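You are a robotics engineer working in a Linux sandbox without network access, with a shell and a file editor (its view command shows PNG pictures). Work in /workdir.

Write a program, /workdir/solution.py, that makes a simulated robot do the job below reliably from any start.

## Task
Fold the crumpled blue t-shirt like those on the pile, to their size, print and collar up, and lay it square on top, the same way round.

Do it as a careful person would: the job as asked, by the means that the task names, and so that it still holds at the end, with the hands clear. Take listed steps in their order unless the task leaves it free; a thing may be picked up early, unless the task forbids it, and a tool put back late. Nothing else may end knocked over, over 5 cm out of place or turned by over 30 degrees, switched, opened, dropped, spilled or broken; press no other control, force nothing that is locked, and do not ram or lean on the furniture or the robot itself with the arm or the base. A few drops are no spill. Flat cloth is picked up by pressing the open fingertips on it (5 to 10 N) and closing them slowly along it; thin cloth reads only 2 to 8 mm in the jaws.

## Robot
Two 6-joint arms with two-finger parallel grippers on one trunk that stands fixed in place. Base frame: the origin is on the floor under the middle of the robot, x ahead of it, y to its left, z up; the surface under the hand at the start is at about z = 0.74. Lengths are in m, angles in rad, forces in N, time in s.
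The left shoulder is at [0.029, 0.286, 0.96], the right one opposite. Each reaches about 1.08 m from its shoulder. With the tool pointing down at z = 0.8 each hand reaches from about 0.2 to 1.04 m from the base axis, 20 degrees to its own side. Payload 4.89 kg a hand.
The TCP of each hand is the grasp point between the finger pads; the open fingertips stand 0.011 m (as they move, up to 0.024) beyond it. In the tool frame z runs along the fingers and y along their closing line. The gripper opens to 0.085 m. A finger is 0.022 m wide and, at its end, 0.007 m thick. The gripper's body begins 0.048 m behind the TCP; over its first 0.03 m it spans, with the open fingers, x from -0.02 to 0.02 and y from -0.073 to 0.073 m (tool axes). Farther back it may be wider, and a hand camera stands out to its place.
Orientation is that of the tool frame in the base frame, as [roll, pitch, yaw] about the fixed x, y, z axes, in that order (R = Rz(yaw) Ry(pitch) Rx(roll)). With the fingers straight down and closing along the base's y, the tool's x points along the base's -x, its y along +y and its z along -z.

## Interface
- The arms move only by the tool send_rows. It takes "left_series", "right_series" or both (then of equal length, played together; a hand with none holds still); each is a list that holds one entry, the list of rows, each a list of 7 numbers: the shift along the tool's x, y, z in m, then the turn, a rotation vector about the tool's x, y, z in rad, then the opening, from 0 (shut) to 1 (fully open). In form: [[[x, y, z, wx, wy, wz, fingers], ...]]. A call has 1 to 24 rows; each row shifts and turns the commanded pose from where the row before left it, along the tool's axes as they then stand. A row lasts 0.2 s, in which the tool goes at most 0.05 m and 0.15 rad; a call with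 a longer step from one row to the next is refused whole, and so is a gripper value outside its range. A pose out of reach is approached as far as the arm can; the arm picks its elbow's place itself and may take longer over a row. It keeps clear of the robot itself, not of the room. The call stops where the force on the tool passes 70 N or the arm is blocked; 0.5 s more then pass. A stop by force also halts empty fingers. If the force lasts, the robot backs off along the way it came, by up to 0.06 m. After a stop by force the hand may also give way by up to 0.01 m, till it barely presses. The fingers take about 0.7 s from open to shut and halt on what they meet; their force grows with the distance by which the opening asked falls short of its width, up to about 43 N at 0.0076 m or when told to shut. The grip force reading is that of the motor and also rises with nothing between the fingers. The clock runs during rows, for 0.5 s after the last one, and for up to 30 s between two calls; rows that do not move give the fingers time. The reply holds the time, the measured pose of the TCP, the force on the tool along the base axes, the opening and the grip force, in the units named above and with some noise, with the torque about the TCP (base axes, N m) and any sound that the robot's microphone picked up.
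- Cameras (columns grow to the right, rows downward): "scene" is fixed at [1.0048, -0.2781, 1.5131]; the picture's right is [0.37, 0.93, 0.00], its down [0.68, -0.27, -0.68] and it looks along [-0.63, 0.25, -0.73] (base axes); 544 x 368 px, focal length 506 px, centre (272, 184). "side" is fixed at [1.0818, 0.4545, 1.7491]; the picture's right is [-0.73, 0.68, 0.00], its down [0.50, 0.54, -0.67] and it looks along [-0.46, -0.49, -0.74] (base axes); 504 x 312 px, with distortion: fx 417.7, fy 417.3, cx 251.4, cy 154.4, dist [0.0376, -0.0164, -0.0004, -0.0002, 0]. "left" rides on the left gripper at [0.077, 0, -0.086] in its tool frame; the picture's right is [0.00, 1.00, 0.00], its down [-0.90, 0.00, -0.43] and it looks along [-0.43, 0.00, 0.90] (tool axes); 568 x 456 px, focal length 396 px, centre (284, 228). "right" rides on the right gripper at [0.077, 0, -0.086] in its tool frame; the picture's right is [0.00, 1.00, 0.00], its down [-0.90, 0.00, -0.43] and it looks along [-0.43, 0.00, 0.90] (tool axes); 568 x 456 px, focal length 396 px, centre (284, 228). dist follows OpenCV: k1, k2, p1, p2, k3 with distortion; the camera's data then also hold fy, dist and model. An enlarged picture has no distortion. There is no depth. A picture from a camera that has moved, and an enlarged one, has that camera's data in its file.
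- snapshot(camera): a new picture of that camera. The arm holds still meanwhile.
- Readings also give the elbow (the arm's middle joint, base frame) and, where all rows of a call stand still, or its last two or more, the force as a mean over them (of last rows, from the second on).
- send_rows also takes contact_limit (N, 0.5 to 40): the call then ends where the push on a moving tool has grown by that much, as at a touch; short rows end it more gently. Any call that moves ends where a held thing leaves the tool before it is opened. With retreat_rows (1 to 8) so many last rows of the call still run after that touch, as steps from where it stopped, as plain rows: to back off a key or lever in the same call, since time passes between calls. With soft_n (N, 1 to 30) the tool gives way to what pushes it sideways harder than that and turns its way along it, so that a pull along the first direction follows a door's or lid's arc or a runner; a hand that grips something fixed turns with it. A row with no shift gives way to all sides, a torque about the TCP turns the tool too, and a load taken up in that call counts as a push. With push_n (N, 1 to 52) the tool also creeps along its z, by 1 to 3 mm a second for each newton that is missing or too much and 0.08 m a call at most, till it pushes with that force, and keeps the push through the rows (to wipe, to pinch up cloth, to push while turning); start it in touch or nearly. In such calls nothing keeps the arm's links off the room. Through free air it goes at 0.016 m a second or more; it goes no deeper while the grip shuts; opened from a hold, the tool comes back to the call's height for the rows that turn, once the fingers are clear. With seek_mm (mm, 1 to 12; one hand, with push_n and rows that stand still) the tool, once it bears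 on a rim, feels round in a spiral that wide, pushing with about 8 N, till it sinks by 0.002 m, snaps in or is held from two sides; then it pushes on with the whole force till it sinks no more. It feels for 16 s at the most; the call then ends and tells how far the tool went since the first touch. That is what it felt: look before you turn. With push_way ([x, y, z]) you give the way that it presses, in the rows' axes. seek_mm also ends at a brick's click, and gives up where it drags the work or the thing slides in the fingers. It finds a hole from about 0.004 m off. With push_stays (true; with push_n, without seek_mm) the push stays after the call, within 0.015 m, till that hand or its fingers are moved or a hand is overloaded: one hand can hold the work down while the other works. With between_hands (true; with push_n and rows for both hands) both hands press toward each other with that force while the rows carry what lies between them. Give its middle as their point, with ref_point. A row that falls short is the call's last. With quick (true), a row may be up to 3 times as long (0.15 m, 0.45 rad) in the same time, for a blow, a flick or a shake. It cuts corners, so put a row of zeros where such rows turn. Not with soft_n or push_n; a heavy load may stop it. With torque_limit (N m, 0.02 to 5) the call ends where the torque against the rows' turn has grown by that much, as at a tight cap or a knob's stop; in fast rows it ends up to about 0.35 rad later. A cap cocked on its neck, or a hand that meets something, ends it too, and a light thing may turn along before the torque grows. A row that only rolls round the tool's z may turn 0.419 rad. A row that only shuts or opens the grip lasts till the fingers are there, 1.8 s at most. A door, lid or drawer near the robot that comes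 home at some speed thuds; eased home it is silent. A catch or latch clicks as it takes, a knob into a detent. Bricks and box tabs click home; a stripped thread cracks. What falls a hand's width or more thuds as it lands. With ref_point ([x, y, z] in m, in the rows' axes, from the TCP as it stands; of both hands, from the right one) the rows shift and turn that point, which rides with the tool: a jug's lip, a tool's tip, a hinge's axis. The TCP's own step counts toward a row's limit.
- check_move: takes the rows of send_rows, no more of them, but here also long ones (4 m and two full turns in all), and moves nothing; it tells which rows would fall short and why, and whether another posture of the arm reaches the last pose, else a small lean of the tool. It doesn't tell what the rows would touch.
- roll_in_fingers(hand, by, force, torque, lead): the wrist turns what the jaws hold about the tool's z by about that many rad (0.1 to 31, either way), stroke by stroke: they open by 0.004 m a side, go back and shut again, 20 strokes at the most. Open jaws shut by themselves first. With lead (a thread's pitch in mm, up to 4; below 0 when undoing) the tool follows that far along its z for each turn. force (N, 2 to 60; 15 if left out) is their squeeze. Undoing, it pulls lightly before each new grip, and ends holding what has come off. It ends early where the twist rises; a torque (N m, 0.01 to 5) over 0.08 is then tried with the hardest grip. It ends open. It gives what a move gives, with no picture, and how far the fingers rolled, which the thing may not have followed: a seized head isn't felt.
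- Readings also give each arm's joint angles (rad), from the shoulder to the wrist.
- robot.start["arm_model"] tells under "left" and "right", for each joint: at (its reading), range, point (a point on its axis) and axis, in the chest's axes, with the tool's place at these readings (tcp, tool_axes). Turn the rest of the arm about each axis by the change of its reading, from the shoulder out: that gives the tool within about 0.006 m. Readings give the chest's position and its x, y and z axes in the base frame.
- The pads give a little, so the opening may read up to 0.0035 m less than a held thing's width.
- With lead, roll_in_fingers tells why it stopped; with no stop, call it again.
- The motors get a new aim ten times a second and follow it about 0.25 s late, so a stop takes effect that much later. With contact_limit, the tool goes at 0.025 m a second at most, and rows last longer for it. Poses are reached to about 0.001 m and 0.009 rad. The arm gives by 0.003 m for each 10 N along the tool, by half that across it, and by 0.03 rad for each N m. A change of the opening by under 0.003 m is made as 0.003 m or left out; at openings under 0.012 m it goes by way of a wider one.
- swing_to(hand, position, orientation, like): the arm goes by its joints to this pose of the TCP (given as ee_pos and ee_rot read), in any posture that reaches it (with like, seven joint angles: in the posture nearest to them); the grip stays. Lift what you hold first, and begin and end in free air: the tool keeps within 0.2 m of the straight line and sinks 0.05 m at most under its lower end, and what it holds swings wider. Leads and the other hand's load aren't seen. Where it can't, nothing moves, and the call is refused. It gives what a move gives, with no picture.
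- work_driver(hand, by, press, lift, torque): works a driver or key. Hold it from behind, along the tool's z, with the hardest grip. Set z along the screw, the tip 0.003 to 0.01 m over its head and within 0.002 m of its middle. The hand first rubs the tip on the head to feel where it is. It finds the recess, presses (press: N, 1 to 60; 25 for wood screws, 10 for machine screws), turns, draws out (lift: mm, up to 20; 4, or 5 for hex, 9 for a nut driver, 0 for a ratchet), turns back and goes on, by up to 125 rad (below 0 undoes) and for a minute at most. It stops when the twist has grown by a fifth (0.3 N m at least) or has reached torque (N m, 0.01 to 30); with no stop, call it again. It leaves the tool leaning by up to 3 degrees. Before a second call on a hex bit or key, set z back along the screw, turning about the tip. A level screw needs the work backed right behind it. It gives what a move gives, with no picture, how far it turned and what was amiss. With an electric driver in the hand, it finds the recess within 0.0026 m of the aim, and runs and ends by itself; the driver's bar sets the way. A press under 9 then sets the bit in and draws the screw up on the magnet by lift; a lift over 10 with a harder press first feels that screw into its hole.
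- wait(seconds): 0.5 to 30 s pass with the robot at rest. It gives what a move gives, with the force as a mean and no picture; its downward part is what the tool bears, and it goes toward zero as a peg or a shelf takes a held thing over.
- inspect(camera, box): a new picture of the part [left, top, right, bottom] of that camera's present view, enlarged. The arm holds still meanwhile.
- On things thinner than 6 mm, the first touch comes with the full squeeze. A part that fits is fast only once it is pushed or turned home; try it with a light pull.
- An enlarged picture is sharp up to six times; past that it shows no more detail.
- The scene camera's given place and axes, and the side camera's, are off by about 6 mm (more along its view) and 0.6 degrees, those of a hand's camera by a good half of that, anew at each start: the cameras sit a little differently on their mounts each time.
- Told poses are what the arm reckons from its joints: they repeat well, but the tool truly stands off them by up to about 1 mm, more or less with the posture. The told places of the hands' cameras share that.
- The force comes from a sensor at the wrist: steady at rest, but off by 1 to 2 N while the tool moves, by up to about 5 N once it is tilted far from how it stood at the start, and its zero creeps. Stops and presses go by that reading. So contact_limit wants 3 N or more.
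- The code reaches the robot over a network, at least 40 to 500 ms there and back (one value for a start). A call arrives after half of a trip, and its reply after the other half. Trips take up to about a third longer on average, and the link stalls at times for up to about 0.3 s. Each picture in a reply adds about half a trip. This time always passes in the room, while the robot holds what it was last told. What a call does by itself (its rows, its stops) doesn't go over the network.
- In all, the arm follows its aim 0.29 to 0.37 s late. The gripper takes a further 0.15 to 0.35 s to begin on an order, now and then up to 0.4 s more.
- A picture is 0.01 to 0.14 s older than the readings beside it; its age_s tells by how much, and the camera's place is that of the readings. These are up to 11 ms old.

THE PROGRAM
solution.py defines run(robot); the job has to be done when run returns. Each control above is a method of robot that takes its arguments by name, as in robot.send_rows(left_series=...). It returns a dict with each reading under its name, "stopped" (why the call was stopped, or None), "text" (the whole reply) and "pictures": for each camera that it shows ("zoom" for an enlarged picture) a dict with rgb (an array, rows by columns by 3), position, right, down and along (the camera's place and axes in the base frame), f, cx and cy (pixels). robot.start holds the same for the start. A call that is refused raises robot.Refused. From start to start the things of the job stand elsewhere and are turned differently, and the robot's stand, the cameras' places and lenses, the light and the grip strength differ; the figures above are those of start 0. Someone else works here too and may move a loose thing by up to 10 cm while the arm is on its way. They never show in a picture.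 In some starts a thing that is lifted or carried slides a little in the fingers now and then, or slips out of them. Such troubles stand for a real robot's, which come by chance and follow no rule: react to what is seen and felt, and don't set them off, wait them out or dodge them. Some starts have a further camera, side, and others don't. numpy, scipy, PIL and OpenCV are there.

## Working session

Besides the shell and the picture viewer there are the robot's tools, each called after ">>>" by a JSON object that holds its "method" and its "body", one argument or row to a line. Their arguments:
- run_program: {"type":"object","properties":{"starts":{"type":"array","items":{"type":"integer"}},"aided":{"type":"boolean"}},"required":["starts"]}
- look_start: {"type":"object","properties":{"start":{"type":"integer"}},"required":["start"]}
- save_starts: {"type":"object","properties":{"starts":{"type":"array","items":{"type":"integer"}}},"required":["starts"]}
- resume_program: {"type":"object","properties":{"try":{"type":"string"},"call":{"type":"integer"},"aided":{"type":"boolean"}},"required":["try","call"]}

Start 0 reads:
t: 0.0
left_ee_pos: [0.5335, 0.1731, 1.0795]
left_ee_rot: [3.141, 0.0, -3.141]
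left_contact_force: [0.0, 0.0, 0.0]
left_ft_torque: [0.0, 0.0, 0.0]
left_finger_gap: 0.0852
left_grip_force: 0.0
left_joint angles: [0.227, 0.07, 0.0, 1.662, 1.731, 1.571, 0.227]
left_elbow: [0.087, 0.406, 1.3841]
right_ee_pos: [0.6963, -0.3421, 1.0409]
right_ee_rot: [3.141, 0.0, -3.141]
right_contact_force: [0.0, 0.0, 0.0]
right_ft_torque: [0.0, 0.0, 0.0]
right_finger_gap: 0.0852
right_grip_force: 0.0
right_joint angles: [-0.089, 0.342, 0.0, 1.426, 1.768, 1.571, -0.087]
right_elbow: [0.203, -0.426, 1.3602]
chest position: [-0.0001, 0.0001, 0.9601]
chest axes: [[1.0, -0.0002, 0.0], [0.0002, 1.0, 0.0], [0.0, 0.0, 1.0]]
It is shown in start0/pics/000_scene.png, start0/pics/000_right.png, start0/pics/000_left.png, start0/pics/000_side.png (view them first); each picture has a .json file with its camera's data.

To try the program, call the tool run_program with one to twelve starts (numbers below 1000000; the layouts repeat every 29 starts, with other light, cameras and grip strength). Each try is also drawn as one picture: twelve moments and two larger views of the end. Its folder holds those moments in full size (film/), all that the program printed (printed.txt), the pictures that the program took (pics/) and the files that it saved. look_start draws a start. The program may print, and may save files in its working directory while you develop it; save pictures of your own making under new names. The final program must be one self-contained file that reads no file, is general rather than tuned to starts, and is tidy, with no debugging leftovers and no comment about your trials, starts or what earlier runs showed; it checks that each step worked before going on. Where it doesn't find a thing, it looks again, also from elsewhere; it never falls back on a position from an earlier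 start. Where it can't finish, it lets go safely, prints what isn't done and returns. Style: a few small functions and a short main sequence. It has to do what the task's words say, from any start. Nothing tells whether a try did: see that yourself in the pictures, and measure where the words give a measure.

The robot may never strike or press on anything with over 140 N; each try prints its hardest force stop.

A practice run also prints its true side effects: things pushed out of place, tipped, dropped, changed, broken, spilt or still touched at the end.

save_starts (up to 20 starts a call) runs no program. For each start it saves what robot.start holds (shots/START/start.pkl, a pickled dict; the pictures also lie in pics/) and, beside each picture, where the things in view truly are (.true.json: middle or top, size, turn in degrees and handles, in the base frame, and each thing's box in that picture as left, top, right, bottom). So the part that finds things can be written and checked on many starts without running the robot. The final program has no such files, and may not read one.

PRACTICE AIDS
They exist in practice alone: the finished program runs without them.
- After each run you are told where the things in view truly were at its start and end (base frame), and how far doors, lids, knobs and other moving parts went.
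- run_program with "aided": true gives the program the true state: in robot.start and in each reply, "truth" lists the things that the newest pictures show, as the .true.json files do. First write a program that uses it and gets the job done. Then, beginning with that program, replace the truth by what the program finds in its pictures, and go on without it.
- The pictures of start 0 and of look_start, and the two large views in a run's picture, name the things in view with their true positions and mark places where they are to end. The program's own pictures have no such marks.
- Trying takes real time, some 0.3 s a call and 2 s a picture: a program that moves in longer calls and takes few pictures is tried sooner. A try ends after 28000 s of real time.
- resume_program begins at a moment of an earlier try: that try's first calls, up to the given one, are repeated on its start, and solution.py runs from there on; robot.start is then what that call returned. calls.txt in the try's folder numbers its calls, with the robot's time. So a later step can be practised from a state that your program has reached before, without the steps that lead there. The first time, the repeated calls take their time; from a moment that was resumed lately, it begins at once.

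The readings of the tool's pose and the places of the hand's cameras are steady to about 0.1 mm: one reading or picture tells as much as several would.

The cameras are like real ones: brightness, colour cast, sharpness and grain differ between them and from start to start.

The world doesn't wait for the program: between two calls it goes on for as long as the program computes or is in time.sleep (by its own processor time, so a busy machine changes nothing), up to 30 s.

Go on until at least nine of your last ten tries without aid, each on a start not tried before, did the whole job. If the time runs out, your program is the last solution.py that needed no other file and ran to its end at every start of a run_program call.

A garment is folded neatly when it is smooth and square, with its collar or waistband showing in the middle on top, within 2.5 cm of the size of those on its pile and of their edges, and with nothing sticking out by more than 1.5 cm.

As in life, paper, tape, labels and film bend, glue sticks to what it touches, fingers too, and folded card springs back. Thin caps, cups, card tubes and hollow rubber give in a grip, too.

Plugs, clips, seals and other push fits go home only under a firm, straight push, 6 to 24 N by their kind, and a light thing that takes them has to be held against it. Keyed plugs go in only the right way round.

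```bash
cd /workdir; ls -laR . | head -50; for f in start0/pics/*.json; do echo $f; cat $f; echo; done; nproc; free -g; python -c "import cv2, scipy, numpy; print(cv2.__version__, scipy.__version__, numpy.__version__)"
```

```text
.:
total 16
drwxr-xr-x  4 agent agent 4096 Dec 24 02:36 .
drwxr-xr-x 22 root  root  4096 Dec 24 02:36 ..
drwxr-xr-x  2 agent agent 4096 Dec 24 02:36 pics
drwxr-xr-x  3 agent agent 4096 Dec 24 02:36 start0

./pics:
total 8
drwxr-xr-x 2 agent agent 4096 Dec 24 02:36 .
drwxr-xr-x 4 agent agent 4096 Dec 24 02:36 ..

./start0:
total 12
drwxr-xr-x 3 agent agent 4096 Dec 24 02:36 .
drwxr-xr-x 4 agent agent 4096 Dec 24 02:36 ..
drwxr-xr-x 2 agent agent 4096 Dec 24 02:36 pics

./start0/pics:
total 1088
drwxr-xr-x 2 agent agent   4096 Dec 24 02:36 .
drwxr-xr-x 3 agent agent   4096 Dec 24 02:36 ..
-rw-r--r-- 1 agent agent    197 Jan  1  1970 000_left.json
-rw-r--r-- 1 agent agent 330551 Jan  1  1970 000_left.png
-rw-r--r-- 1 agent agent    196 Jan  1  1970 000_right.json
-rw-r--r-- 1 agent agent 245050 Jan  1  1970 000_right.png
-rw-r--r-- 1 agent agent    197 Jan  1  1970 000_scene.json
-rw-r--r-- 1 agent agent 262436 Jan  1  1970 000_scene.png
-rw-r--r-- 1 agent agent    277 Jan  1  1970 000_side.json
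-rw-r--r-- 1 agent agent 243944 Jan  1  1970 000_side.png
start0/pics/000_left.json
{"position": [0.4562, 0.1729, 1.1649], "right": [0.0009, 1.0, -0.0013], "down": [0.9029, -0.0002, 0.4299], "along": [0.4299, -0.0015, -0.9029], "f": 396.0, "cx": 284.0, "cy": 228.0, "age_s": 0.039}
start0/pics/000_right.json
{"position": [0.6194, -0.3416, 1.1263], "right": [0.0011, 1.0, -0.0015], "down": [0.903, -0.0003, 0.4297], "along": [0.4297, -0.0019, -0.903], "f": 396.0, "cx": 284.0, "cy": 228.0, "age_s": 0.025}
start0/pics/000_scene.json
{"position": [1.0048, -0.2781, 1.5131], "right": [0.3738, 0.9275, 0.0], "down": [0.6797, -0.274, -0.6804], "along": [-0.6311, 0.2544, -0.7328], "f": 505.5, "cx": 272.0, "cy": 184.0, "age_s": 0.029}
start0/pics/000_side.json
{"position": [1.0818, 0.4545, 1.7491], "right": [-0.7326, 0.6807, 0.0], "down": [0.5028, 0.5412, -0.674], "along": [-0.4588, -0.4937, -0.7388], "f": 417.7, "cx": 251.4, "cy": 154.4, "fy": 417.3, "dist": [0.0376, -0.0164, -0.0004, -0.0002, 0], "model": "radial", "age_s": 0.044}
2
               total        used        free      shared  buff/cache   available
Mem:               3           0           3           0           0           3
Swap:              0           0           0
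4.12.0 1.16.1 2.3.5
```

View /workdir/start0/pics/000_scene.png

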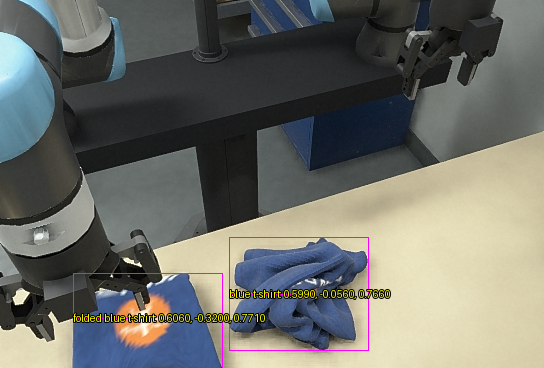

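View /workdir/start0/pics/000_right.png

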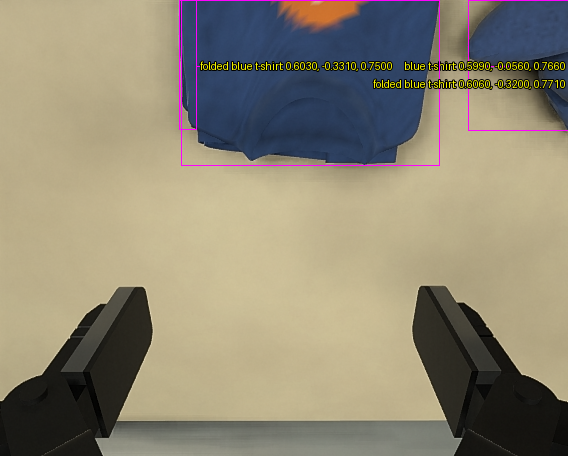

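View /workdir/start0/pics/000_left.png

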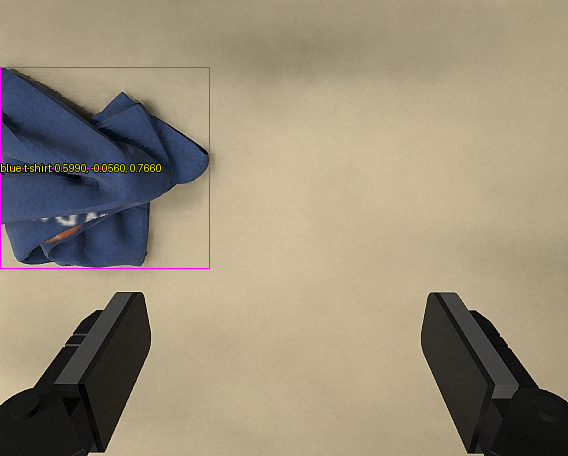

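View /workdir/start0/pics/000_side.png

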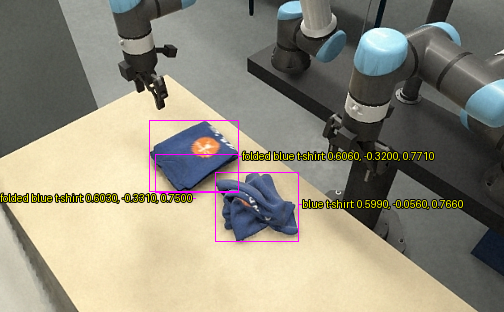

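>>> {"method": "save_starts", "body": {
  "starts": [0,1,2,3,4,5,6,7,8,9,10,11,12,13,14,15,16,17,18,19]
}}

```text
shots/0: start.pkl, pics/000_scene.true.json, pics/000_right.true.json, pics/000_left.true.json, pics/000_side.true.json
shots/1: start.pkl, pics/000_scene.true.json, pics/000_right.true.json, pics/000_left.true.json, pics/000_side.true.json
shots/2: start.pkl, pics/000_scene.true.json, pics/000_right.true.json, pics/000_left.true.json, pics/000_side.true.json
shots/3: start.pkl, pics/000_scene.true.json, pics/000_right.true.json, pics/000_left.true.json, pics/000_side.true.json
shots/4: start.pkl, pics/000_scene.true.json, pics/000_right.true.json, pics/000_left.true.json, pics/000_side.true.json
shots/5: start.pkl, pics/000_scene.true.json, pics/000_right.true.json, pics/000_left.true.json, pics/000_side.true.json
shots/6: start.pkl, pics/000_scene.true.json, pics/000_right.true.json, pics/000_left.true.json, pics/000_side.true.json
shots/7: start.pkl, pics/000_scene.true.json, pics/000_right.true.json, pics/000_left.true.json, pics/000_side.true.json
shots/8: start.pkl, pics/000_scene.true.json, pics/000_right.true.json, pics/000_left.true.json, pics/000_side.true.json
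shots/9: start.pkl, pics/000_scene.true.json, pics/000_right.true.json, pics/000_left.true.json, pics/000_side.true.json
shots/10: start.pkl, pics/000_scene.true.json, pics/000_right.true.json, pics/000_left.true.json, pics/000_side.true.json
shots/11: start.pkl, pics/000_scene.true.json, pics/000_right.true.json, pics/000_left.true.json, pics/000_side.true.json
shots/12: start.pkl, pics/000_scene.true.json, pics/000_right.true.json, pics/000_left.true.json, pics/000_side.true.json
shots/13: start.pkl, pics/000_scene.true.json, pics/000_right.true.json, pics/000_left.true.json, pics/000_side.true.json
shots/14: start.pkl, pics/000_scene.true.json, pics/000_right.true.json, pics/000_left.true.json, pics/000_side.true.json
shots/15: start.pkl, pics/000_scene.true.json, pics/000_right.true.json, pics/000_left.true.json, pics/000_side.true.json
shots/16: start.pkl, pics/000_scene.true.json, pics/000_right.true.json, pics/000_left.true.json, pics/000_side.true.json
shots/17: start.pkl, pics/000_scene.true.json, pics/000_right.true.json, pics/000_left.true.json, pics/000_side.true.json
shots/18: start.pkl, pics/000_scene.true.json, pics/000_right.true.json, pics/000_left.true.json, pics/000_side.true.json
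shots/19: start.pkl, pics/000_scene.true.json, pics/000_right.true.json, pics/000_left.true.json, pics/000_side.true.json
```

>>> {"method": "look_start", "body": {
  "start": 1
}}

```text
t: 0.0
left_ee_pos: [0.5867, 0.3183, 1.0924]
left_ee_rot: [-3.141, 0.0, 3.142]
left_contact_force: [0.0, 0.0, 0.0]
left_ft_torque: [0.0, 0.0, 0.0]
left_finger_gap: 0.0852
left_grip_force: 0.0
left_joint angles: [-0.061, 0.072, 0.0, 1.627, 1.698, 1.571, -0.063]
left_elbow: [0.0909, 0.4151, 1.3838]
right_ee_pos: [0.6124, -0.1326, 1.0337]
right_ee_rot: [-3.142, 0.0, 3.142]
right_contact_force: [0.0, 0.0, 0.0]
right_ft_torque: [0.0, 0.0, 0.0]
right_finger_gap: 0.0852
right_grip_force: 0.0
right_joint angles: [0.264, 0.302, 0.0, 1.499, 1.803, 1.571, 0.264]
right_elbow: [0.1799, -0.3801, 1.3659]
chest position: [0.0001, 0.0001, 0.9603]
chest axes: [[1.0, -0.0002, 0.0], [0.0002, 1.0, 0.0], [0.0, 0.0, 1.0]]
pictures: runs/002_start1/pics/000_scene.png, runs/002_start1/pics/000_right.png, runs/002_start1/pics/000_left.png, runs/002_start1/pics/000_side.png
```

>>> {"method": "save_starts", "body": {
  "starts": [20,21,22,23,24,25,26,27,28]
}}

```text
shots/20: start.pkl, pics/000_scene.true.json, pics/000_right.true.json, pics/000_left.true.json, pics/000_side.true.json
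shots/21: start.pkl, pics/000_scene.true.json, pics/000_right.true.json, pics/000_left.true.json, pics/000_side.true.json
shots/22: start.pkl, pics/000_scene.true.json, pics/000_right.true.json, pics/000_left.true.json, pics/000_side.true.json
shots/23: start.pkl, pics/000_scene.true.json, pics/000_right.true.json, pics/000_left.true.json, pics/000_side.true.json
shots/24: start.pkl, pics/000_scene.true.json, pics/000_right.true.json, pics/000_left.true.json, pics/000_side.true.json
shots/25: start.pkl, pics/000_scene.true.json, pics/000_right.true.json, pics/000_left.true.json, pics/000_side.true.json
shots/26: start.pkl, pics/000_scene.true.json, pics/000_right.true.json, pics/000_left.true.json, pics/000_side.true.json
shots/27: start.pkl, pics/000_scene.true.json, pics/000_right.true.json, pics/000_left.true.json, pics/000_side.true.json
shots/28: start.pkl, pics/000_scene.true.json, pics/000_right.true.json, pics/000_left.true.json, pics/000_side.true.json
```

```bash
cd /workdir; cat shots/0/pics/*.true.json; python -c "
import pickle,numpy as np
d=pickle.load(open('shots/0/start.pkl','rb'))
def show(d,i=0):
    for k,v in d.items():
        if isinstance(v,dict): print(' '*i+k); show(v,i+2)
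        elif isinstance(v,np.ndarray) and v.size>30: print(' '*i+k,v.shape)
        else: print(' '*i+k,repr(v))
show(d)
"; pip list 2>/dev/null; which gcc g++ cc clang
```

```text
{"time_s": 0.0, "things": [{"name": "blue t-shirt", "centre": [0.599, -0.056, 0.766], "corners": [[0.708, -0.008, 0.743], [0.567, 0.09, 0.748], [0.479, -0.105, 0.745], [0.622, -0.188, 0.769]], "top_z": 0.82, "own_corners": [[0.547, -0.086, 0.746], [0.567, -0.036, 0.742], [0.613, -0.088, 0.741], [0.579, 0.088, 0.747]], "lies_open": 0.2, "neck": [0.634, -0.013, 0.742], "box": [0, 67, 209, 268]}, {"name": "folded blue t-shirt", "centre": [0.606, -0.32, 0.771], "size": [0.215, 0.244, 0.021], "yaw": -93.0, "tilt": 0, "foot_top_z": [0.761, 0.781]}, {"name": "folded blue t-shirt", "centre": [0.603, -0.331, 0.75], "size": [0.215, 0.244, 0.021], "yaw": -96.0, "tilt": 0, "foot_top_z": [0.738, 0.762]}]}{"time_s": 0.0, "things": [{"name": "blue t-shirt", "centre": [0.599, -0.056, 0.766], "corners": [[0.708, -0.008, 0.743], [0.567, 0.09, 0.748], [0.479, -0.105, 0.745], [0.622, -0.188, 0.769]], "top_z": 0.82, "own_corners": [[0.547, -0.086, 0.746], [0.567, -0.036, 0.742], [0.613, -0.088, 0.741], [0.579, 0.088, 0.747]], "lies_open": 0.2, "neck": [0.634, -0.013, 0.742], "box": [468, 0, 568, 130]}, {"name": "folded blue t-shirt", "centre": [0.606, -0.32, 0.771], "size": [0.215, 0.244, 0.021], "yaw": -93.0, "tilt": 0, "foot_top_z": [0.761, 0.781], "box": [181, 0, 439, 165]}, {"name": "folded blue t-shirt", "centre": [0.603, -0.331, 0.75], "size": [0.215, 0.244, 0.021], "yaw": -96.0, "tilt": 0, "foot_top_z": [0.738, 0.762], "box": [179, 0, 196, 129]}]}{"time_s": 0.0, "things": [{"name": "blue t-shirt", "centre": [0.599, -0.056, 0.766], "corners": [[0.708, -0.008, 0.743], [0.567, 0.09, 0.748], [0.479, -0.105, 0.745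], [0.622, -0.188, 0.769]], "top_z": 0.82, "own_corners": [[0.547, -0.086, 0.746], [0.567, -0.036, 0.742], [0.613, -0.088, 0.741], [0.579, 0.088, 0.747]], "lies_open": 0.2, "neck": [0.634, -0.013, 0.742], "box": [229, 237, 368, 350]}, {"name": "folded blue t-shirt", "centre": [0.606, -0.32, 0.771], "size": [0.215, 0.244, 0.021], "yaw": -93.0, "tilt": 0, "foot_top_z": [0.761, 0.781], "box": [73, 273, 222, 368]}, {"name": "folded blue t-shirt", "centre": [0.603, -0.331, 0.75], "size": [0.215, 0.244, 0.021], "yaw": -96.0, "tilt": 0, "foot_top_z": [0.738, 0.762]}]}{"time_s": 0.0, "things": [{"name": "blue t-shirt", "centre": [0.599, -0.056, 0.766], "corners": [[0.708, -0.008, 0.743], [0.567, 0.09, 0.748], [0.479, -0.105, 0.745], [0.622, -0.188, 0.769]], "top_z": 0.82, "own_corners": [[0.547, -0.086, 0.746], [0.567, -0.036, 0.742], [0.613, -0.088, 0.741], [0.579, 0.088, 0.747]], "lies_open": 0.2, "neck": [0.634, -0.013, 0.742], "box": [215, 172, 298, 241]}, {"name": "folded blue t-shirt", "centre": [0.606, -0.32, 0.771], "size": [0.215, 0.244, 0.021], "yaw": -93.0, "tilt": 0, "foot_top_z": [0.761, 0.781], "box": [149, 120, 238, 191]}, {"name": "folded blue t-shirt", "centre": [0.603, -0.331, 0.75], "size": [0.215, 0.244, 0.021], "yaw": -96.0, "tilt": 0, "foot_top_z": [0.738, 0.762], "box": [155, 154, 238, 192]}]}stopped None
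text 't: 0.0\nleft_ee_pos: [0.5335, 0.1731, 1.0795]\nleft_ee_rot: [3.141, 0.0, -3.141]\nleft_contact_force: [0.0, 0.0, 0.0]\nleft_ft_torque: [0.0, 0.0, 0.0]\nleft_finger_gap: 0.0852\nleft_grip_force: 0.0\nleft_joint angles: [0.227, 0.07, 0.0, 1.662, 1.731, 1.571, 0.227]\nleft_elbow: [0.087, 0.406, 1.3841]\nright_ee_pos: [0.6963, -0.3421, 1.0409]\nright_ee_rot: [3.141, 0.0, -3.141]\nright_contact_force: [0.0, 0.0, 0.0]\nright_ft_torque: [0.0, 0.0, 0.0]\nright_finger_gap: 0.0852\nright_grip_force: 0.0\nright_joint angles: [-0.089, 0.342, 0.0, 1.426, 1.768, 1.571, -0.087]\nright_elbow: [0.203, -0.426, 1.3602]\nchest position: [-0.0001, 0.0001, 0.9601]\nchest axes: [[1.0, -0.0002, 0.0], [0.0002, 1.0, 0.0], [0.0, 0.0, 1.0]]'
t 0.0
left_ee_pos [0.5335, 0.1731, 1.0795]
left_ee_rot [3.141, 0.0, -3.141]
left_contact_force [0.0, 0.0, 0.0]
left_ft_torque [0.0, 0.0, 0.0]
left_finger_gap 0.0852
left_grip_force 0.0
left_joint angles [0.227, 0.07, 0.0, 1.662, 1.731, 1.571, 0.227]
left_elbow [0.087, 0.406, 1.3841]
right_ee_pos [0.6963, -0.3421, 1.0409]
right_ee_rot [3.141, 0.0, -3.141]
right_contact_force [0.0, 0.0, 0.0]
right_ft_torque [0.0, 0.0, 0.0]
right_finger_gap 0.0852
right_grip_force 0.0
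right_joint angles [-0.089, 0.342, 0.0, 1.426, 1.768, 1.571, -0.087]
right_elbow [0.203, -0.426, 1.3602]
chest position [-0.0001, 0.0001, 0.9601]
chest axes [[1.0, -0.0002, 0.0], [0.0002, 1.0, 0.0], [0.0, 0.0, 1.0]]
pictures
  scene
    position array([ 1.0048, -0.2781,  1.5131])
    right array([0.3738, 0.9275, 0.    ])
    down array([ 0.6797, -0.274 , -0.6804])
    along array([-0.6311,  0.2544, -0.7328])
    f 505.5
    cx 272.0
    cy 184.0
    age_s 0.029
    rgb (368, 544, 3)
  right
    position array([ 0.6194, -0.3416,  1.1263])
    right array([ 0.0011,  1.    , -0.0015])
    down array([ 9.030e-01, -3.000e-04,  4.297e-01])
    along array([ 0.4297, -0.0019, -0.903 ])
    f 396.0
    cx 284.0
    cy 228.0
    age_s 0.025
    rgb (456, 568, 3)
  left
    position array([0.4562, 0.1729, 1.1649])
    right array([ 9.0e-04,  1.0e+00, -1.3e-03])
    down array([ 9.029e-01, -2.000e-04,  4.299e-01])
    along array([ 0.4299, -0.0015, -0.9029])
    f 396.0
    cx 284.0
    cy 228.0
    age_s 0.039
    rgb (456, 568, 3)
  side
    position array([1.0818, 0.4545, 1.7491])
    right array([-0.7326,  0.6807,  0.    ])
    down array([ 0.5028,  0.5412, -0.674 ])
    along array([-0.4588, -0.4937, -0.7388])
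    f 417.7
    cx 251.4
    cy 154.4
    fy 417.3
    dist array([ 0.0376, -0.0164, -0.0004, -0.0002,  0.    ])
    model 'radial'
    age_s 0.044
    rgb (312, 504, 3)
arm_model
  left
    at [0.22707, 0.06999, 0.0, 1.66068, 1.73084, 1.57115, 0.22672]
    range [[-2.96706, 2.96706], [-1.65806, 1.95477], [0.0, 0.0], [0.03491, 2.86234], [-1.15192, 4.76475], [-2.96706, 2.96706], [-3.05433, 3.05433]]
    point [[0.06, 0.42, 0.0], [0.0289, 0.2855, 0.0], [0.0289, 0.2855, 0.0], [0.0874, 0.4065, 0.424], [0.4645, 0.3194, 0.3615], [0.4359, 0.1956, 0.3615], [0.5334, 0.1732, 0.2615]]
    axis [[0.0, 0.0, -1.0], [0.225, 0.9743, 0.0], [0.0, 0.0, 0.0], [0.225, 0.9743, 0.0], [-0.225, -0.9743, 0.0], [0.9743, -0.225, 0.0001], [-0.0002, -0.0004, 1.0]]
    slides [False, False, False, False, False, False, False]
    tcp [0.5334, 0.1732, 0.1195]
    tool_axes [[-1.0, 0.0003, -0.0002], [0.0003, 1.0, 0.0004], [0.0002, 0.0004, -1.0]]
  right
    at [-0.08849, 0.34261, 0.0, 1.42628, 1.76872, 1.57062, -0.08814]
    range [[-2.96706, 2.96706], [-1.65806, 1.95477], [0.0, 0.0], [0.03491, 2.86234], [-1.15192, 4.76475], [-2.96706, 2.96706], [-3.05433, 3.05433]]
    point [[0.06, -0.42, 0.0], [0.0722, -0.2825, 0.0], [0.0722, -0.2825, 0.0], [0.2029, -0.4257, 0.4003], [0.5857, -0.4596, 0.3231], [0.5969, -0.3331, 0.3231], [0.6965, -0.3419, 0.2231]]
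    axis [[0.0, 0.0, 1.0], [0.0884, 0.9961, 0.0], [0.0, 0.0, 0.0], [0.0884, 0.9961, 0.0], [-0.0884, -0.9961, 0.0], [-0.9961, 0.0884, 0.0003], [-0.0003, 0.0002, -1.0]]
    slides [False, False, False, False, False, False, False]
    tcp [0.6964, -0.3419, 0.081]
    tool_axes [[-1.0, 0.0004, 0.0003], [0.0004, 1.0, 0.0002], [-0.0003, 0.0002, -1.0]]which: no gcc in (/usr/local/sbin:/usr/local/bin:/usr/sbin:/usr/bin:/sbin:/bin)
which: no g++ in (/usr/local/sbin:/usr/local/bin:/usr/sbin:/usr/bin:/sbin:/bin)
which: no cc in (/usr/local/sbin:/usr/local/bin:/usr/sbin:/usr/bin:/sbin:/bin)
which: no clang in (/usr/local/sbin:/usr/local/bin:/usr/sbin:/usr/bin:/sbin:/bin)
```

```bash
cd /workdir; mkdir -p tools view; cat > tools/mont.py <<'E'
import pickle,numpy as np,cv2,json,glob
from PIL import Image
for cam in ['scene','side']:
  for part in range(2):
    ims=[]
    for s in range(part*15,min(29,part*15+15)):
        d=pickle.load(open(f'shots/{s}/start.pkl','rb'))
        if cam in d['pictures']:
            im=cv2.resize(d['pictures'][cam]['rgb'],(480,320))
        else: im=np.zeros((320,480,3),np.uint8)
        im=im.copy();cv2.putText(im,str(s),(5,25),0,0.9,(255,0,0),2)
        ims.append(im)
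    while len(ims)%4: ims.append(np.zeros_like(ims[0]))
    M=np.vstack([np.hstack(ims[i:i+4]) for i in range(0,len(ims),4)])
    Image.fromarray(M).save(f'view/m_{cam}{part}.png')
for s in range(29):
    t=json.load(open(f'shots/{s}/pics/000_scene.true.json'))
    d=pickle.load(open(f'shots/{s}/start.pkl','rb'))
    print(s,d['chest position'],list(d['pictures']),d['pictures']['scene']['position'],d['pictures']['scene']['f'],d['pictures']['scene']['rgb'].shape,d['pictures']['left']['f'],d['pictures']['left']['rgb'].shape, 'dist' in d['pictures']['left'],'dist' in d['pictures']['scene'])
    for th in t['things']:
        print('    ',{k:v for k,v in th.items() if k in('name','centre','size','yaw','foot_top_z','lies_open','top_z')})
E
python tools/mont.py; python -c "import sys;print(sys.version)"; ls $(python -c "import numpy,os;print(os.path.dirname(os.path.dirname(numpy.__file__)))")
```

```text
0 [-0.0001, 0.0001, 0.9601] ['scene', 'right', 'left', 'side'] [ 1.0048 -0.2781  1.5131] 505.5 (368, 544, 3) 396.0 (456, 568, 3) False False
     {'name': 'blue t-shirt', 'centre': [0.599, -0.056, 0.766], 'top_z': 0.82, 'lies_open': 0.2}
     {'name': 'folded blue t-shirt', 'centre': [0.606, -0.32, 0.771], 'size': [0.215, 0.244, 0.021], 'yaw': -93.0, 'foot_top_z': [0.761, 0.781]}
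     {'name': 'folded blue t-shirt', 'centre': [0.603, -0.331, 0.75], 'size': [0.215, 0.244, 0.021], 'yaw': -96.0, 'foot_top_z': [0.738, 0.762]}
1 [0.0001, 0.0001, 0.9603] ['scene', 'right', 'left', 'side'] [1.1096 0.2827 1.4212] 505.5 (368, 544, 3) 396.0 (456, 568, 3) False False
     {'name': 'blue t-shirt', 'centre': [0.74, 0.055, 0.766], 'top_z': 0.82, 'lies_open': 0.21}
     {'name': 'folded blue t-shirt', 'centre': [0.811, -0.243, 0.771], 'size': [0.215, 0.244, 0.021], 'yaw': -104.0, 'foot_top_z': [0.761, 0.781]}
     {'name': 'folded blue t-shirt', 'centre': [0.807, -0.254, 0.75], 'size': [0.215, 0.244, 0.021], 'yaw': -106.0, 'foot_top_z': [0.738, 0.762]}
2 [0.0001, -0.0001, 0.9599] ['scene', 'right', 'left', 'side'] [0.0897 0.6345 1.3827] 505.5 (368, 544, 3) 396.0 (456, 568, 3) False False
     {'name': 'blue t-shirt', 'centre': [0.439, 0.058, 0.766], 'top_z': 0.82, 'lies_open': 0.2}
     {'name': 'folded blue t-shirt', 'centre': [0.537, -0.308, 0.771], 'size': [0.215, 0.244, 0.021], 'yaw': -87.0, 'foot_top_z': [0.761, 0.781]}
     {'name': 'folded blue t-shirt', 'centre': [0.536, -0.315, 0.75], 'size': [0.215, 0.244, 0.021], 'yaw': -90.0, 'foot_top_z': [0.738, 0.762]}
3 [0.0, 0.0, 0.9599] ['scene', 'right', 'left', 'side'] [0.8331 0.5912 1.503 ] 505.5 (368, 544, 3) 396.0 (456, 568, 3) False False
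     {'name': 'blue t-shirt', 'centre': [0.562, 0.18, 0.766], 'top_z': 0.82, 'lies_open': 0.2}
     {'name': 'folded blue t-shirt', 'centre': [0.678, -0.175, 0.771], 'size': [0.215, 0.244, 0.021], 'yaw': -64.0, 'foot_top_z': [0.761, 0.781]}
     {'name': 'folded blue t-shirt', 'centre': [0.68, -0.183, 0.75], 'size': [0.215, 0.244, 0.021], 'yaw': -67.0, 'foot_top_z': [0.738, 0.762]}
4 [-0.0, -0.0001, 0.9601] ['scene', 'right', 'left', 'side'] [0.8902 0.1714 1.5674] 505.5 (368, 544, 3) 396.0 (456, 568, 3) False False
     {'name': 'blue t-shirt', 'centre': [0.645, -0.037, 0.766], 'top_z': 0.82, 'lies_open': 0.2}
     {'name': 'folded blue t-shirt', 'centre': [0.675, -0.423, 0.771], 'size': [0.215, 0.244, 0.021], 'yaw': -106.0, 'foot_top_z': [0.761, 0.781]}
     {'name': 'folded blue t-shirt', 'centre': [0.671, -0.432, 0.75], 'size': [0.215, 0.244, 0.021], 'yaw': -109.0, 'foot_top_z': [0.738, 0.762]}
5 [0.0001, 0.0001, 0.9599] ['scene', 'right', 'left', 'side'] [0.3206 0.5976 1.3605] 505.5 (368, 544, 3) 396.0 (456, 568, 3) False False
     {'name': 'blue t-shirt', 'centre': [0.635, 0.08, 0.766], 'top_z': 0.82, 'lies_open': 0.21}
     {'name': 'folded blue t-shirt', 'centre': [0.733, -0.302, 0.771], 'size': [0.215, 0.244, 0.021], 'yaw': -120.0, 'foot_top_z': [0.761, 0.781]}
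     {'name': 'folded blue t-shirt', 'centre': [0.728, -0.303, 0.75], 'size': [0.215, 0.244, 0.021], 'yaw': -122.0, 'foot_top_z': [0.738, 0.762]}
6 [0.0001, 0.0, 0.96] ['scene', 'right', 'left', 'side'] [0.9228 0.3077 1.4805] 505.5 (368, 544, 3) 396.0 (456, 568, 3) False False
     {'name': 'blue t-shirt', 'centre': [0.716, -0.032, 0.766], 'top_z': 0.82, 'lies_open': 0.2}
     {'name': 'folded blue t-shirt', 'centre': [0.839, -0.382, 0.771], 'size': [0.215, 0.244, 0.021], 'yaw': -114.0, 'foot_top_z': [0.761, 0.781]}
     {'name': 'folded blue t-shirt', 'centre': [0.834, -0.383, 0.75], 'size': [0.215, 0.244, 0.021], 'yaw': -117.0, 'foot_top_z': [0.738, 0.762]}
7 [-0.0, 0.0001, 0.96] ['scene', 'right', 'left', 'side'] [0.9471 0.1968 1.5118] 505.5 (368, 544, 3) 396.0 (456, 568, 3) False False
     {'name': 'blue t-shirt', 'centre': [0.572, 0.018, 0.766], 'top_z': 0.82, 'lies_open': 0.21}
     {'name': 'folded blue t-shirt', 'centre': [0.695, -0.347, 0.771], 'size': [0.215, 0.244, 0.021], 'yaw': -61.0, 'foot_top_z': [0.761, 0.781]}
     {'name': 'folded blue t-shirt', 'centre': [0.698, -0.355, 0.75], 'size': [0.215, 0.244, 0.021], 'yaw': -63.0, 'foot_top_z': [0.738, 0.762]}
8 [0.0, 0.0002, 0.9601] ['scene', 'right', 'left', 'side'] [1.0483 0.5502 1.3004] 505.5 (368, 544, 3) 396.0 (456, 568, 3) False False
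     {'name': 'blue t-shirt', 'centre': [0.711, 0.141, 0.766], 'top_z': 0.82, 'lies_open': 0.2}
     {'name': 'folded blue t-shirt', 'centre': [0.733, -0.336, 0.771], 'size': [0.215, 0.244, 0.021], 'yaw': -114.0, 'foot_top_z': [0.761, 0.781]}
     {'name': 'folded blue t-shirt', 'centre': [0.728, -0.338, 0.75], 'size': [0.215, 0.244, 0.021], 'yaw': -117.0, 'foot_top_z': [0.738, 0.762]}
9 [-0.0001, 0.0, 0.9599] ['scene', 'right', 'left', 'side'] [ 0.8961 -0.6033  1.3512] 505.5 (368, 544, 3) 396.0 (456, 568, 3) False False
     {'name': 'blue t-shirt', 'centre': [0.648, -0.204, 0.766], 'top_z': 0.82, 'lies_open': 0.21}
     {'name': 'folded blue t-shirt', 'centre': [0.725, -0.483, 0.771], 'size': [0.215, 0.244, 0.021], 'yaw': -62.0, 'foot_top_z': [0.761, 0.781]}
     {'name': 'folded blue t-shirt', 'centre': [0.728, -0.49, 0.75], 'size': [0.215, 0.244, 0.021], 'yaw': -65.0, 'foot_top_z': [0.738, 0.762]}
10 [0.0, -0.0002, 0.96] ['scene', 'right', 'left', 'side'] [0.874  0.4581 1.5227] 505.5 (368, 544, 3) 396.0 (456, 568, 3) False False
     {'name': 'blue t-shirt', 'centre': [0.573, 0.104, 0.766], 'top_z': 0.82, 'lies_open': 0.21}
     {'name': 'folded blue t-shirt', 'centre': [0.675, -0.277, 0.771], 'size': [0.215, 0.244, 0.021], 'yaw': -60.0, 'foot_top_z': [0.761, 0.781]}
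     {'name': 'folded blue t-shirt', 'centre': [0.677, -0.285, 0.75], 'size': [0.215, 0.244, 0.021], 'yaw': -63.0, 'foot_top_z': [0.738, 0.762]}
11 [-0.0, -0.0, 0.9601] ['scene', 'right', 'left', 'side'] [ 0.8351 -0.4266  1.4235] 505.5 (368, 544, 3) 396.0 (456, 568, 3) False False
     {'name': 'blue t-shirt', 'centre': [0.621, -0.065, 0.766], 'top_z': 0.82, 'lies_open': 0.2}
     {'name': 'folded blue t-shirt', 'centre': [0.665, -0.344, 0.771], 'size': [0.215, 0.244, 0.021], 'yaw': -101.0, 'foot_top_z': [0.761, 0.781]}
     {'name': 'folded blue t-shirt', 'centre': [0.662, -0.358, 0.75], 'size': [0.215, 0.244, 0.021], 'yaw': -103.0, 'foot_top_z': [0.738, 0.762]}
12 [-0.0, -0.0001, 0.96] ['scene', 'right', 'left', 'side'] [0.9489 0.5115 1.4251] 505.5 (368, 544, 3) 396.0 (456, 568, 3) False False
     {'name': 'blue t-shirt', 'centre': [0.528, 0.049, 0.766], 'top_z': 0.82, 'lies_open': 0.2}
     {'name': 'folded blue t-shirt', 'centre': [0.544, -0.306, 0.771], 'size': [0.215, 0.244, 0.021], 'yaw': -78.0, 'foot_top_z': [0.761, 0.781]}
     {'name': 'folded blue t-shirt', 'centre': [0.546, -0.307, 0.75], 'size': [0.215, 0.244, 0.021], 'yaw': -81.0, 'foot_top_z': [0.738, 0.762]}
13 [0.0, -0.0001, 0.96] ['scene', 'right', 'left', 'side'] [ 0.9043 -0.328   1.366 ] 505.5 (368, 544, 3) 396.0 (456, 568, 3) False False
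     {'name': 'blue t-shirt', 'centre': [0.546, 0.04, 0.766], 'top_z': 0.82, 'lies_open': 0.2}
     {'name': 'folded blue t-shirt', 'centre': [0.548, -0.422, 0.771], 'size': [0.215, 0.244, 0.021], 'yaw': -107.0, 'foot_top_z': [0.761, 0.781]}
     {'name': 'folded blue t-shirt', 'centre': [0.544, -0.43, 0.75], 'size': [0.215, 0.244, 0.021], 'yaw': -110.0, 'foot_top_z': [0.738, 0.762]}
14 [0.0001, 0.0, 0.9603] ['scene', 'right', 'left', 'side'] [1.004  0.5916 1.4792] 505.5 (368, 544, 3) 396.0 (456, 568, 3) False False
     {'name': 'blue t-shirt', 'centre': [0.649, 0.317, 0.766], 'top_z': 0.82, 'lies_open': 0.2}
     {'name': 'folded blue t-shirt', 'centre': [0.67, -0.111, 0.771], 'size': [0.215, 0.244, 0.021], 'yaw': -71.0, 'foot_top_z': [0.761, 0.781]}
     {'name': 'folded blue t-shirt', 'centre': [0.672, -0.114, 0.75], 'size': [0.215, 0.244, 0.021], 'yaw': -74.0, 'foot_top_z': [0.738, 0.762]}
15 [0.0002, 0.0001, 0.9599] ['scene', 'right', 'left', 'side'] [0.1404 0.7583 1.3739] 505.5 (368, 544, 3) 396.0 (456, 568, 3) False False
     {'name': 'blue t-shirt', 'centre': [0.556, 0.119, 0.766], 'top_z': 0.82, 'lies_open': 0.21}
     {'name': 'folded blue t-shirt', 'centre': [0.557, -0.24, 0.771], 'size': [0.215, 0.244, 0.021], 'yaw': -117.0, 'foot_top_z': [0.761, 0.781]}
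     {'name': 'folded blue t-shirt', 'centre': [0.551, -0.242, 0.75], 'size': [0.215, 0.244, 0.021], 'yaw': -120.0, 'foot_top_z': [0.738, 0.762]}
16 [0.0001, 0.0, 0.96] ['scene', 'right', 'left', 'side'] [ 0.1421 -0.6934  1.4143] 505.5 (368, 544, 3) 396.0 (456, 568, 3) False False
     {'name': 'blue t-shirt', 'centre': [0.464, -0.023, 0.766], 'top_z': 0.82, 'lies_open': 0.2}
     {'name': 'folded blue t-shirt', 'centre': [0.53, -0.34, 0.771], 'size': [0.215, 0.244, 0.021], 'yaw': -92.0, 'foot_top_z': [0.761, 0.781]}
     {'name': 'folded blue t-shirt', 'centre': [0.527, -0.351, 0.75], 'size': [0.215, 0.244, 0.021], 'yaw': -95.0, 'foot_top_z': [0.738, 0.762]}
17 [-0.0, -0.0, 0.9599] ['scene', 'right', 'left', 'side'] [0.2062 0.2966 1.5407] 505.5 (368, 544, 3) 396.0 (456, 568, 3) False False
     {'name': 'blue t-shirt', 'centre': [0.419, -0.06, 0.766], 'top_z': 0.82, 'lies_open': 0.2}
     {'name': 'folded blue t-shirt', 'centre': [0.443, -0.481, 0.771], 'size': [0.215, 0.244, 0.021], 'yaw': -63.0, 'foot_top_z': [0.761, 0.781]}
     {'name': 'folded blue t-shirt', 'centre': [0.446, -0.488, 0.75], 'size': [0.215, 0.244, 0.021], 'yaw': -65.0, 'foot_top_z': [0.738, 0.762]}
18 [-0.0001, 0.0001, 0.9602] ['scene', 'right', 'left', 'side'] [ 0.9986 -0.2846  1.4318] 505.5 (368, 544, 3) 396.0 (456, 568, 3) False False
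     {'name': 'blue t-shirt', 'centre': [0.661, -0.042, 0.766], 'top_z': 0.82, 'lies_open': 0.2}
     {'name': 'folded blue t-shirt', 'centre': [0.61, -0.28, 0.771], 'size': [0.215, 0.244, 0.021], 'yaw': -96.0, 'foot_top_z': [0.761, 0.781]}
     {'name': 'folded blue t-shirt', 'centre': [0.607, -0.293, 0.75], 'size': [0.215, 0.244, 0.021], 'yaw': -99.0, 'foot_top_z': [0.738, 0.762]}
19 [0.0, -0.0001, 0.9599] ['scene', 'right', 'left', 'side'] [-0.074  -0.5897  1.373 ] 505.5 (368, 544, 3) 396.0 (456, 568, 3) False False
     {'name': 'blue t-shirt', 'centre': [0.569, -0.249, 0.766], 'top_z': 0.82, 'lies_open': 0.2}
     {'name': 'folded blue t-shirt', 'centre': [0.587, -0.627, 0.771], 'size': [0.215, 0.244, 0.021], 'yaw': -101.0, 'foot_top_z': [0.761, 0.781]}
     {'name': 'folded blue t-shirt', 'centre': [0.583, -0.64, 0.75], 'size': [0.215, 0.244, 0.021], 'yaw': -104.0, 'foot_top_z': [0.738, 0.762]}
20 [-0.0002, 0.0, 0.9598] ['scene', 'right', 'left', 'side'] [ 0.9789 -0.103   1.4205] 505.5 (368, 544, 3) 396.0 (456, 568, 3) False False
     {'name': 'blue t-shirt', 'centre': [0.637, 0.047, 0.766], 'top_z': 0.82, 'lies_open': 0.2}
     {'name': 'folded blue t-shirt', 'centre': [0.657, -0.275, 0.771], 'size': [0.215, 0.244, 0.021], 'yaw': -91.0, 'foot_top_z': [0.761, 0.781]}
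     {'name': 'folded blue t-shirt', 'centre': [0.655, -0.285, 0.75], 'size': [0.215, 0.244, 0.021], 'yaw': -94.0, 'foot_top_z': [0.738, 0.762]}
21 [0.0, -0.0002, 0.9601] ['scene', 'right', 'left', 'side'] [ 0.8471 -0.1118  1.529 ] 505.5 (368, 544, 3) 396.0 (456, 568, 3) False False
     {'name': 'blue t-shirt', 'centre': [0.462, -0.048, 0.766], 'top_z': 0.82, 'lies_open': 0.21}
     {'name': 'folded blue t-shirt', 'centre': [0.443, -0.344, 0.771], 'size': [0.215, 0.244, 0.021], 'yaw': -89.0, 'foot_top_z': [0.761, 0.781]}
     {'name': 'folded blue t-shirt', 'centre': [0.441, -0.352, 0.75], 'size': [0.215, 0.244, 0.021], 'yaw': -92.0, 'foot_top_z': [0.738, 0.762]}
22 [0.0001, 0.0001, 0.96] ['scene', 'right', 'left', 'side'] [ 1.0091 -0.1514  1.5474] 485.8 (368, 544, 3) 396.0 (456, 568, 3) False False
     {'name': 'blue t-shirt', 'centre': [0.843, 0.167, 0.766], 'top_z': 0.82, 'lies_open': 0.2}
     {'name': 'folded blue t-shirt', 'centre': [0.616, -0.104, 0.771], 'size': [0.215, 0.244, 0.021], 'yaw': -123.0, 'foot_top_z': [0.761, 0.781]}
     {'name': 'folded blue t-shirt', 'centre': [0.617, -0.107, 0.75], 'size': [0.215, 0.244, 0.021], 'yaw': -125.0, 'foot_top_z': [0.738, 0.762]}
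23 [0.0001, 0.0, 0.9601] ['scene', 'right', 'left', 'side'] [ 1.0009 -0.0384  1.5494] 504.1 (368, 544, 3) 396.0 (456, 568, 3) False False
     {'name': 'blue t-shirt', 'centre': [0.631, -0.016, 0.766], 'top_z': 0.82, 'lies_open': 0.2}
     {'name': 'folded blue t-shirt', 'centre': [0.739, -0.418, 0.771], 'size': [0.215, 0.244, 0.021], 'yaw': -79.0, 'foot_top_z': [0.761, 0.781]}
     {'name': 'folded blue t-shirt', 'centre': [0.741, -0.42, 0.75], 'size': [0.215, 0.244, 0.021], 'yaw': -81.0, 'foot_top_z': [0.738, 0.762]}
24 [-0.0, -0.0001, 0.9599] ['scene', 'right', 'left', 'side'] [ 0.7922 -0.3855  1.5538] 505.5 (368, 544, 3) 396.0 (456, 568, 3) False False
     {'name': 'blue t-shirt', 'centre': [0.534, -0.08, 0.766], 'top_z': 0.82, 'lies_open': 0.2}
     {'name': 'folded blue t-shirt', 'centre': [0.6, -0.321, 0.771], 'size': [0.215, 0.244, 0.021], 'yaw': -92.0, 'foot_top_z': [0.761, 0.781]}
     {'name': 'folded blue t-shirt', 'centre': [0.598, -0.331, 0.75], 'size': [0.215, 0.244, 0.021], 'yaw': -94.0, 'foot_top_z': [0.738, 0.762]}
25 [-0.0001, 0.0001, 0.96] ['scene', 'right', 'left', 'side'] [ 0.3132 -0.6709  1.3742] 505.5 (368, 544, 3) 396.0 (456, 568, 3) False False
     {'name': 'blue t-shirt', 'centre': [0.381, -0.059, 0.766], 'top_z': 0.82, 'lies_open': 0.2}
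     {'name': 'folded blue t-shirt', 'centre': [0.43, -0.389, 0.771], 'size': [0.215, 0.244, 0.021], 'yaw': -80.0, 'foot_top_z': [0.761, 0.781]}
     {'name': 'folded blue t-shirt', 'centre': [0.433, -0.39, 0.75], 'size': [0.215, 0.244, 0.021], 'yaw': -83.0, 'foot_top_z': [0.738, 0.762]}
26 [0.0, -0.0001, 0.9598] ['scene', 'right', 'left', 'side'] [ 0.8227 -0.4907  1.4206] 505.5 (368, 544, 3) 396.0 (456, 568, 3) False False
     {'name': 'blue t-shirt', 'centre': [0.778, -0.068, 0.766], 'top_z': 0.82, 'lies_open': 0.2}
     {'name': 'folded blue t-shirt', 'centre': [0.728, -0.422, 0.771], 'size': [0.215, 0.244, 0.021], 'yaw': -107.0, 'foot_top_z': [0.761, 0.781]}
     {'name': 'folded blue t-shirt', 'centre': [0.724, -0.43, 0.75], 'size': [0.215, 0.244, 0.021], 'yaw': -110.0, 'foot_top_z': [0.738, 0.762]}
27 [-0.0, -0.0001, 0.96] ['scene', 'right', 'left', 'side'] [ 0.8886 -0.0831  1.5539] 505.5 (368, 544, 3) 396.0 (456, 568, 3) False False
     {'name': 'blue t-shirt', 'centre': [0.561, -0.326, 0.766], 'top_z': 0.82, 'lies_open': 0.2}
     {'name': 'folded blue t-shirt', 'centre': [0.685, -0.603, 0.771], 'size': [0.215, 0.244, 0.021], 'yaw': -70.0, 'foot_top_z': [0.761, 0.781]}
     {'name': 'folded blue t-shirt', 'centre': [0.688, -0.606, 0.75], 'size': [0.215, 0.244, 0.021], 'yaw': -73.0, 'foot_top_z': [0.738, 0.762]}
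28 [-0.0, 0.0, 0.96] ['scene', 'right', 'left', 'side'] [0.0521 0.6214 1.368 ] 505.5 (368, 544, 3) 396.0 (456, 568, 3) False False
     {'name': 'blue t-shirt', 'centre': [0.52, 0.145, 0.766], 'top_z': 0.82, 'lies_open': 0.2}
     {'name': 'folded blue t-shirt', 'centre': [0.617, -0.209, 0.771], 'size': [0.215, 0.244, 0.021], 'yaw': -79.0, 'foot_top_z': [0.761, 0.781]}
     {'name': 'folded blue t-shirt', 'centre': [0.619, -0.211, 0.75], 'size': [0.215, 0.244, 0.021], 'yaw': -82.0, 'foot_top_z': [0.738, 0.762]}
3.13.15 (main, Aug  5 2026, 12:25:43) [GCC 15.3.0]
OpenGL
PIL
__pycache__
absl
absl_py-2.2.2.dist-info
etils
etils-1.12.0.dist-info
fsspec
fsspec-2024.12.0.dist-info
glfw
glfw-2.10.0.dist-info
importlib_resources
importlib_resources-6.4.4.dist-info
mujoco
mujoco-3.10.0.dist-info
mujoco.libs
numpy
numpy-2.3.5.dist-info
numpy.libs
pillow-12.3.0.dist-info
pillow.libs
pyopengl-3.1.10.dist-info
scipy
scipy-1.16.1.dist-info
scipy.libs
typing_extensions-4.15.0.dist-info
typing_extensions.py
zipp
zipp-3.21.0.dist-info
```

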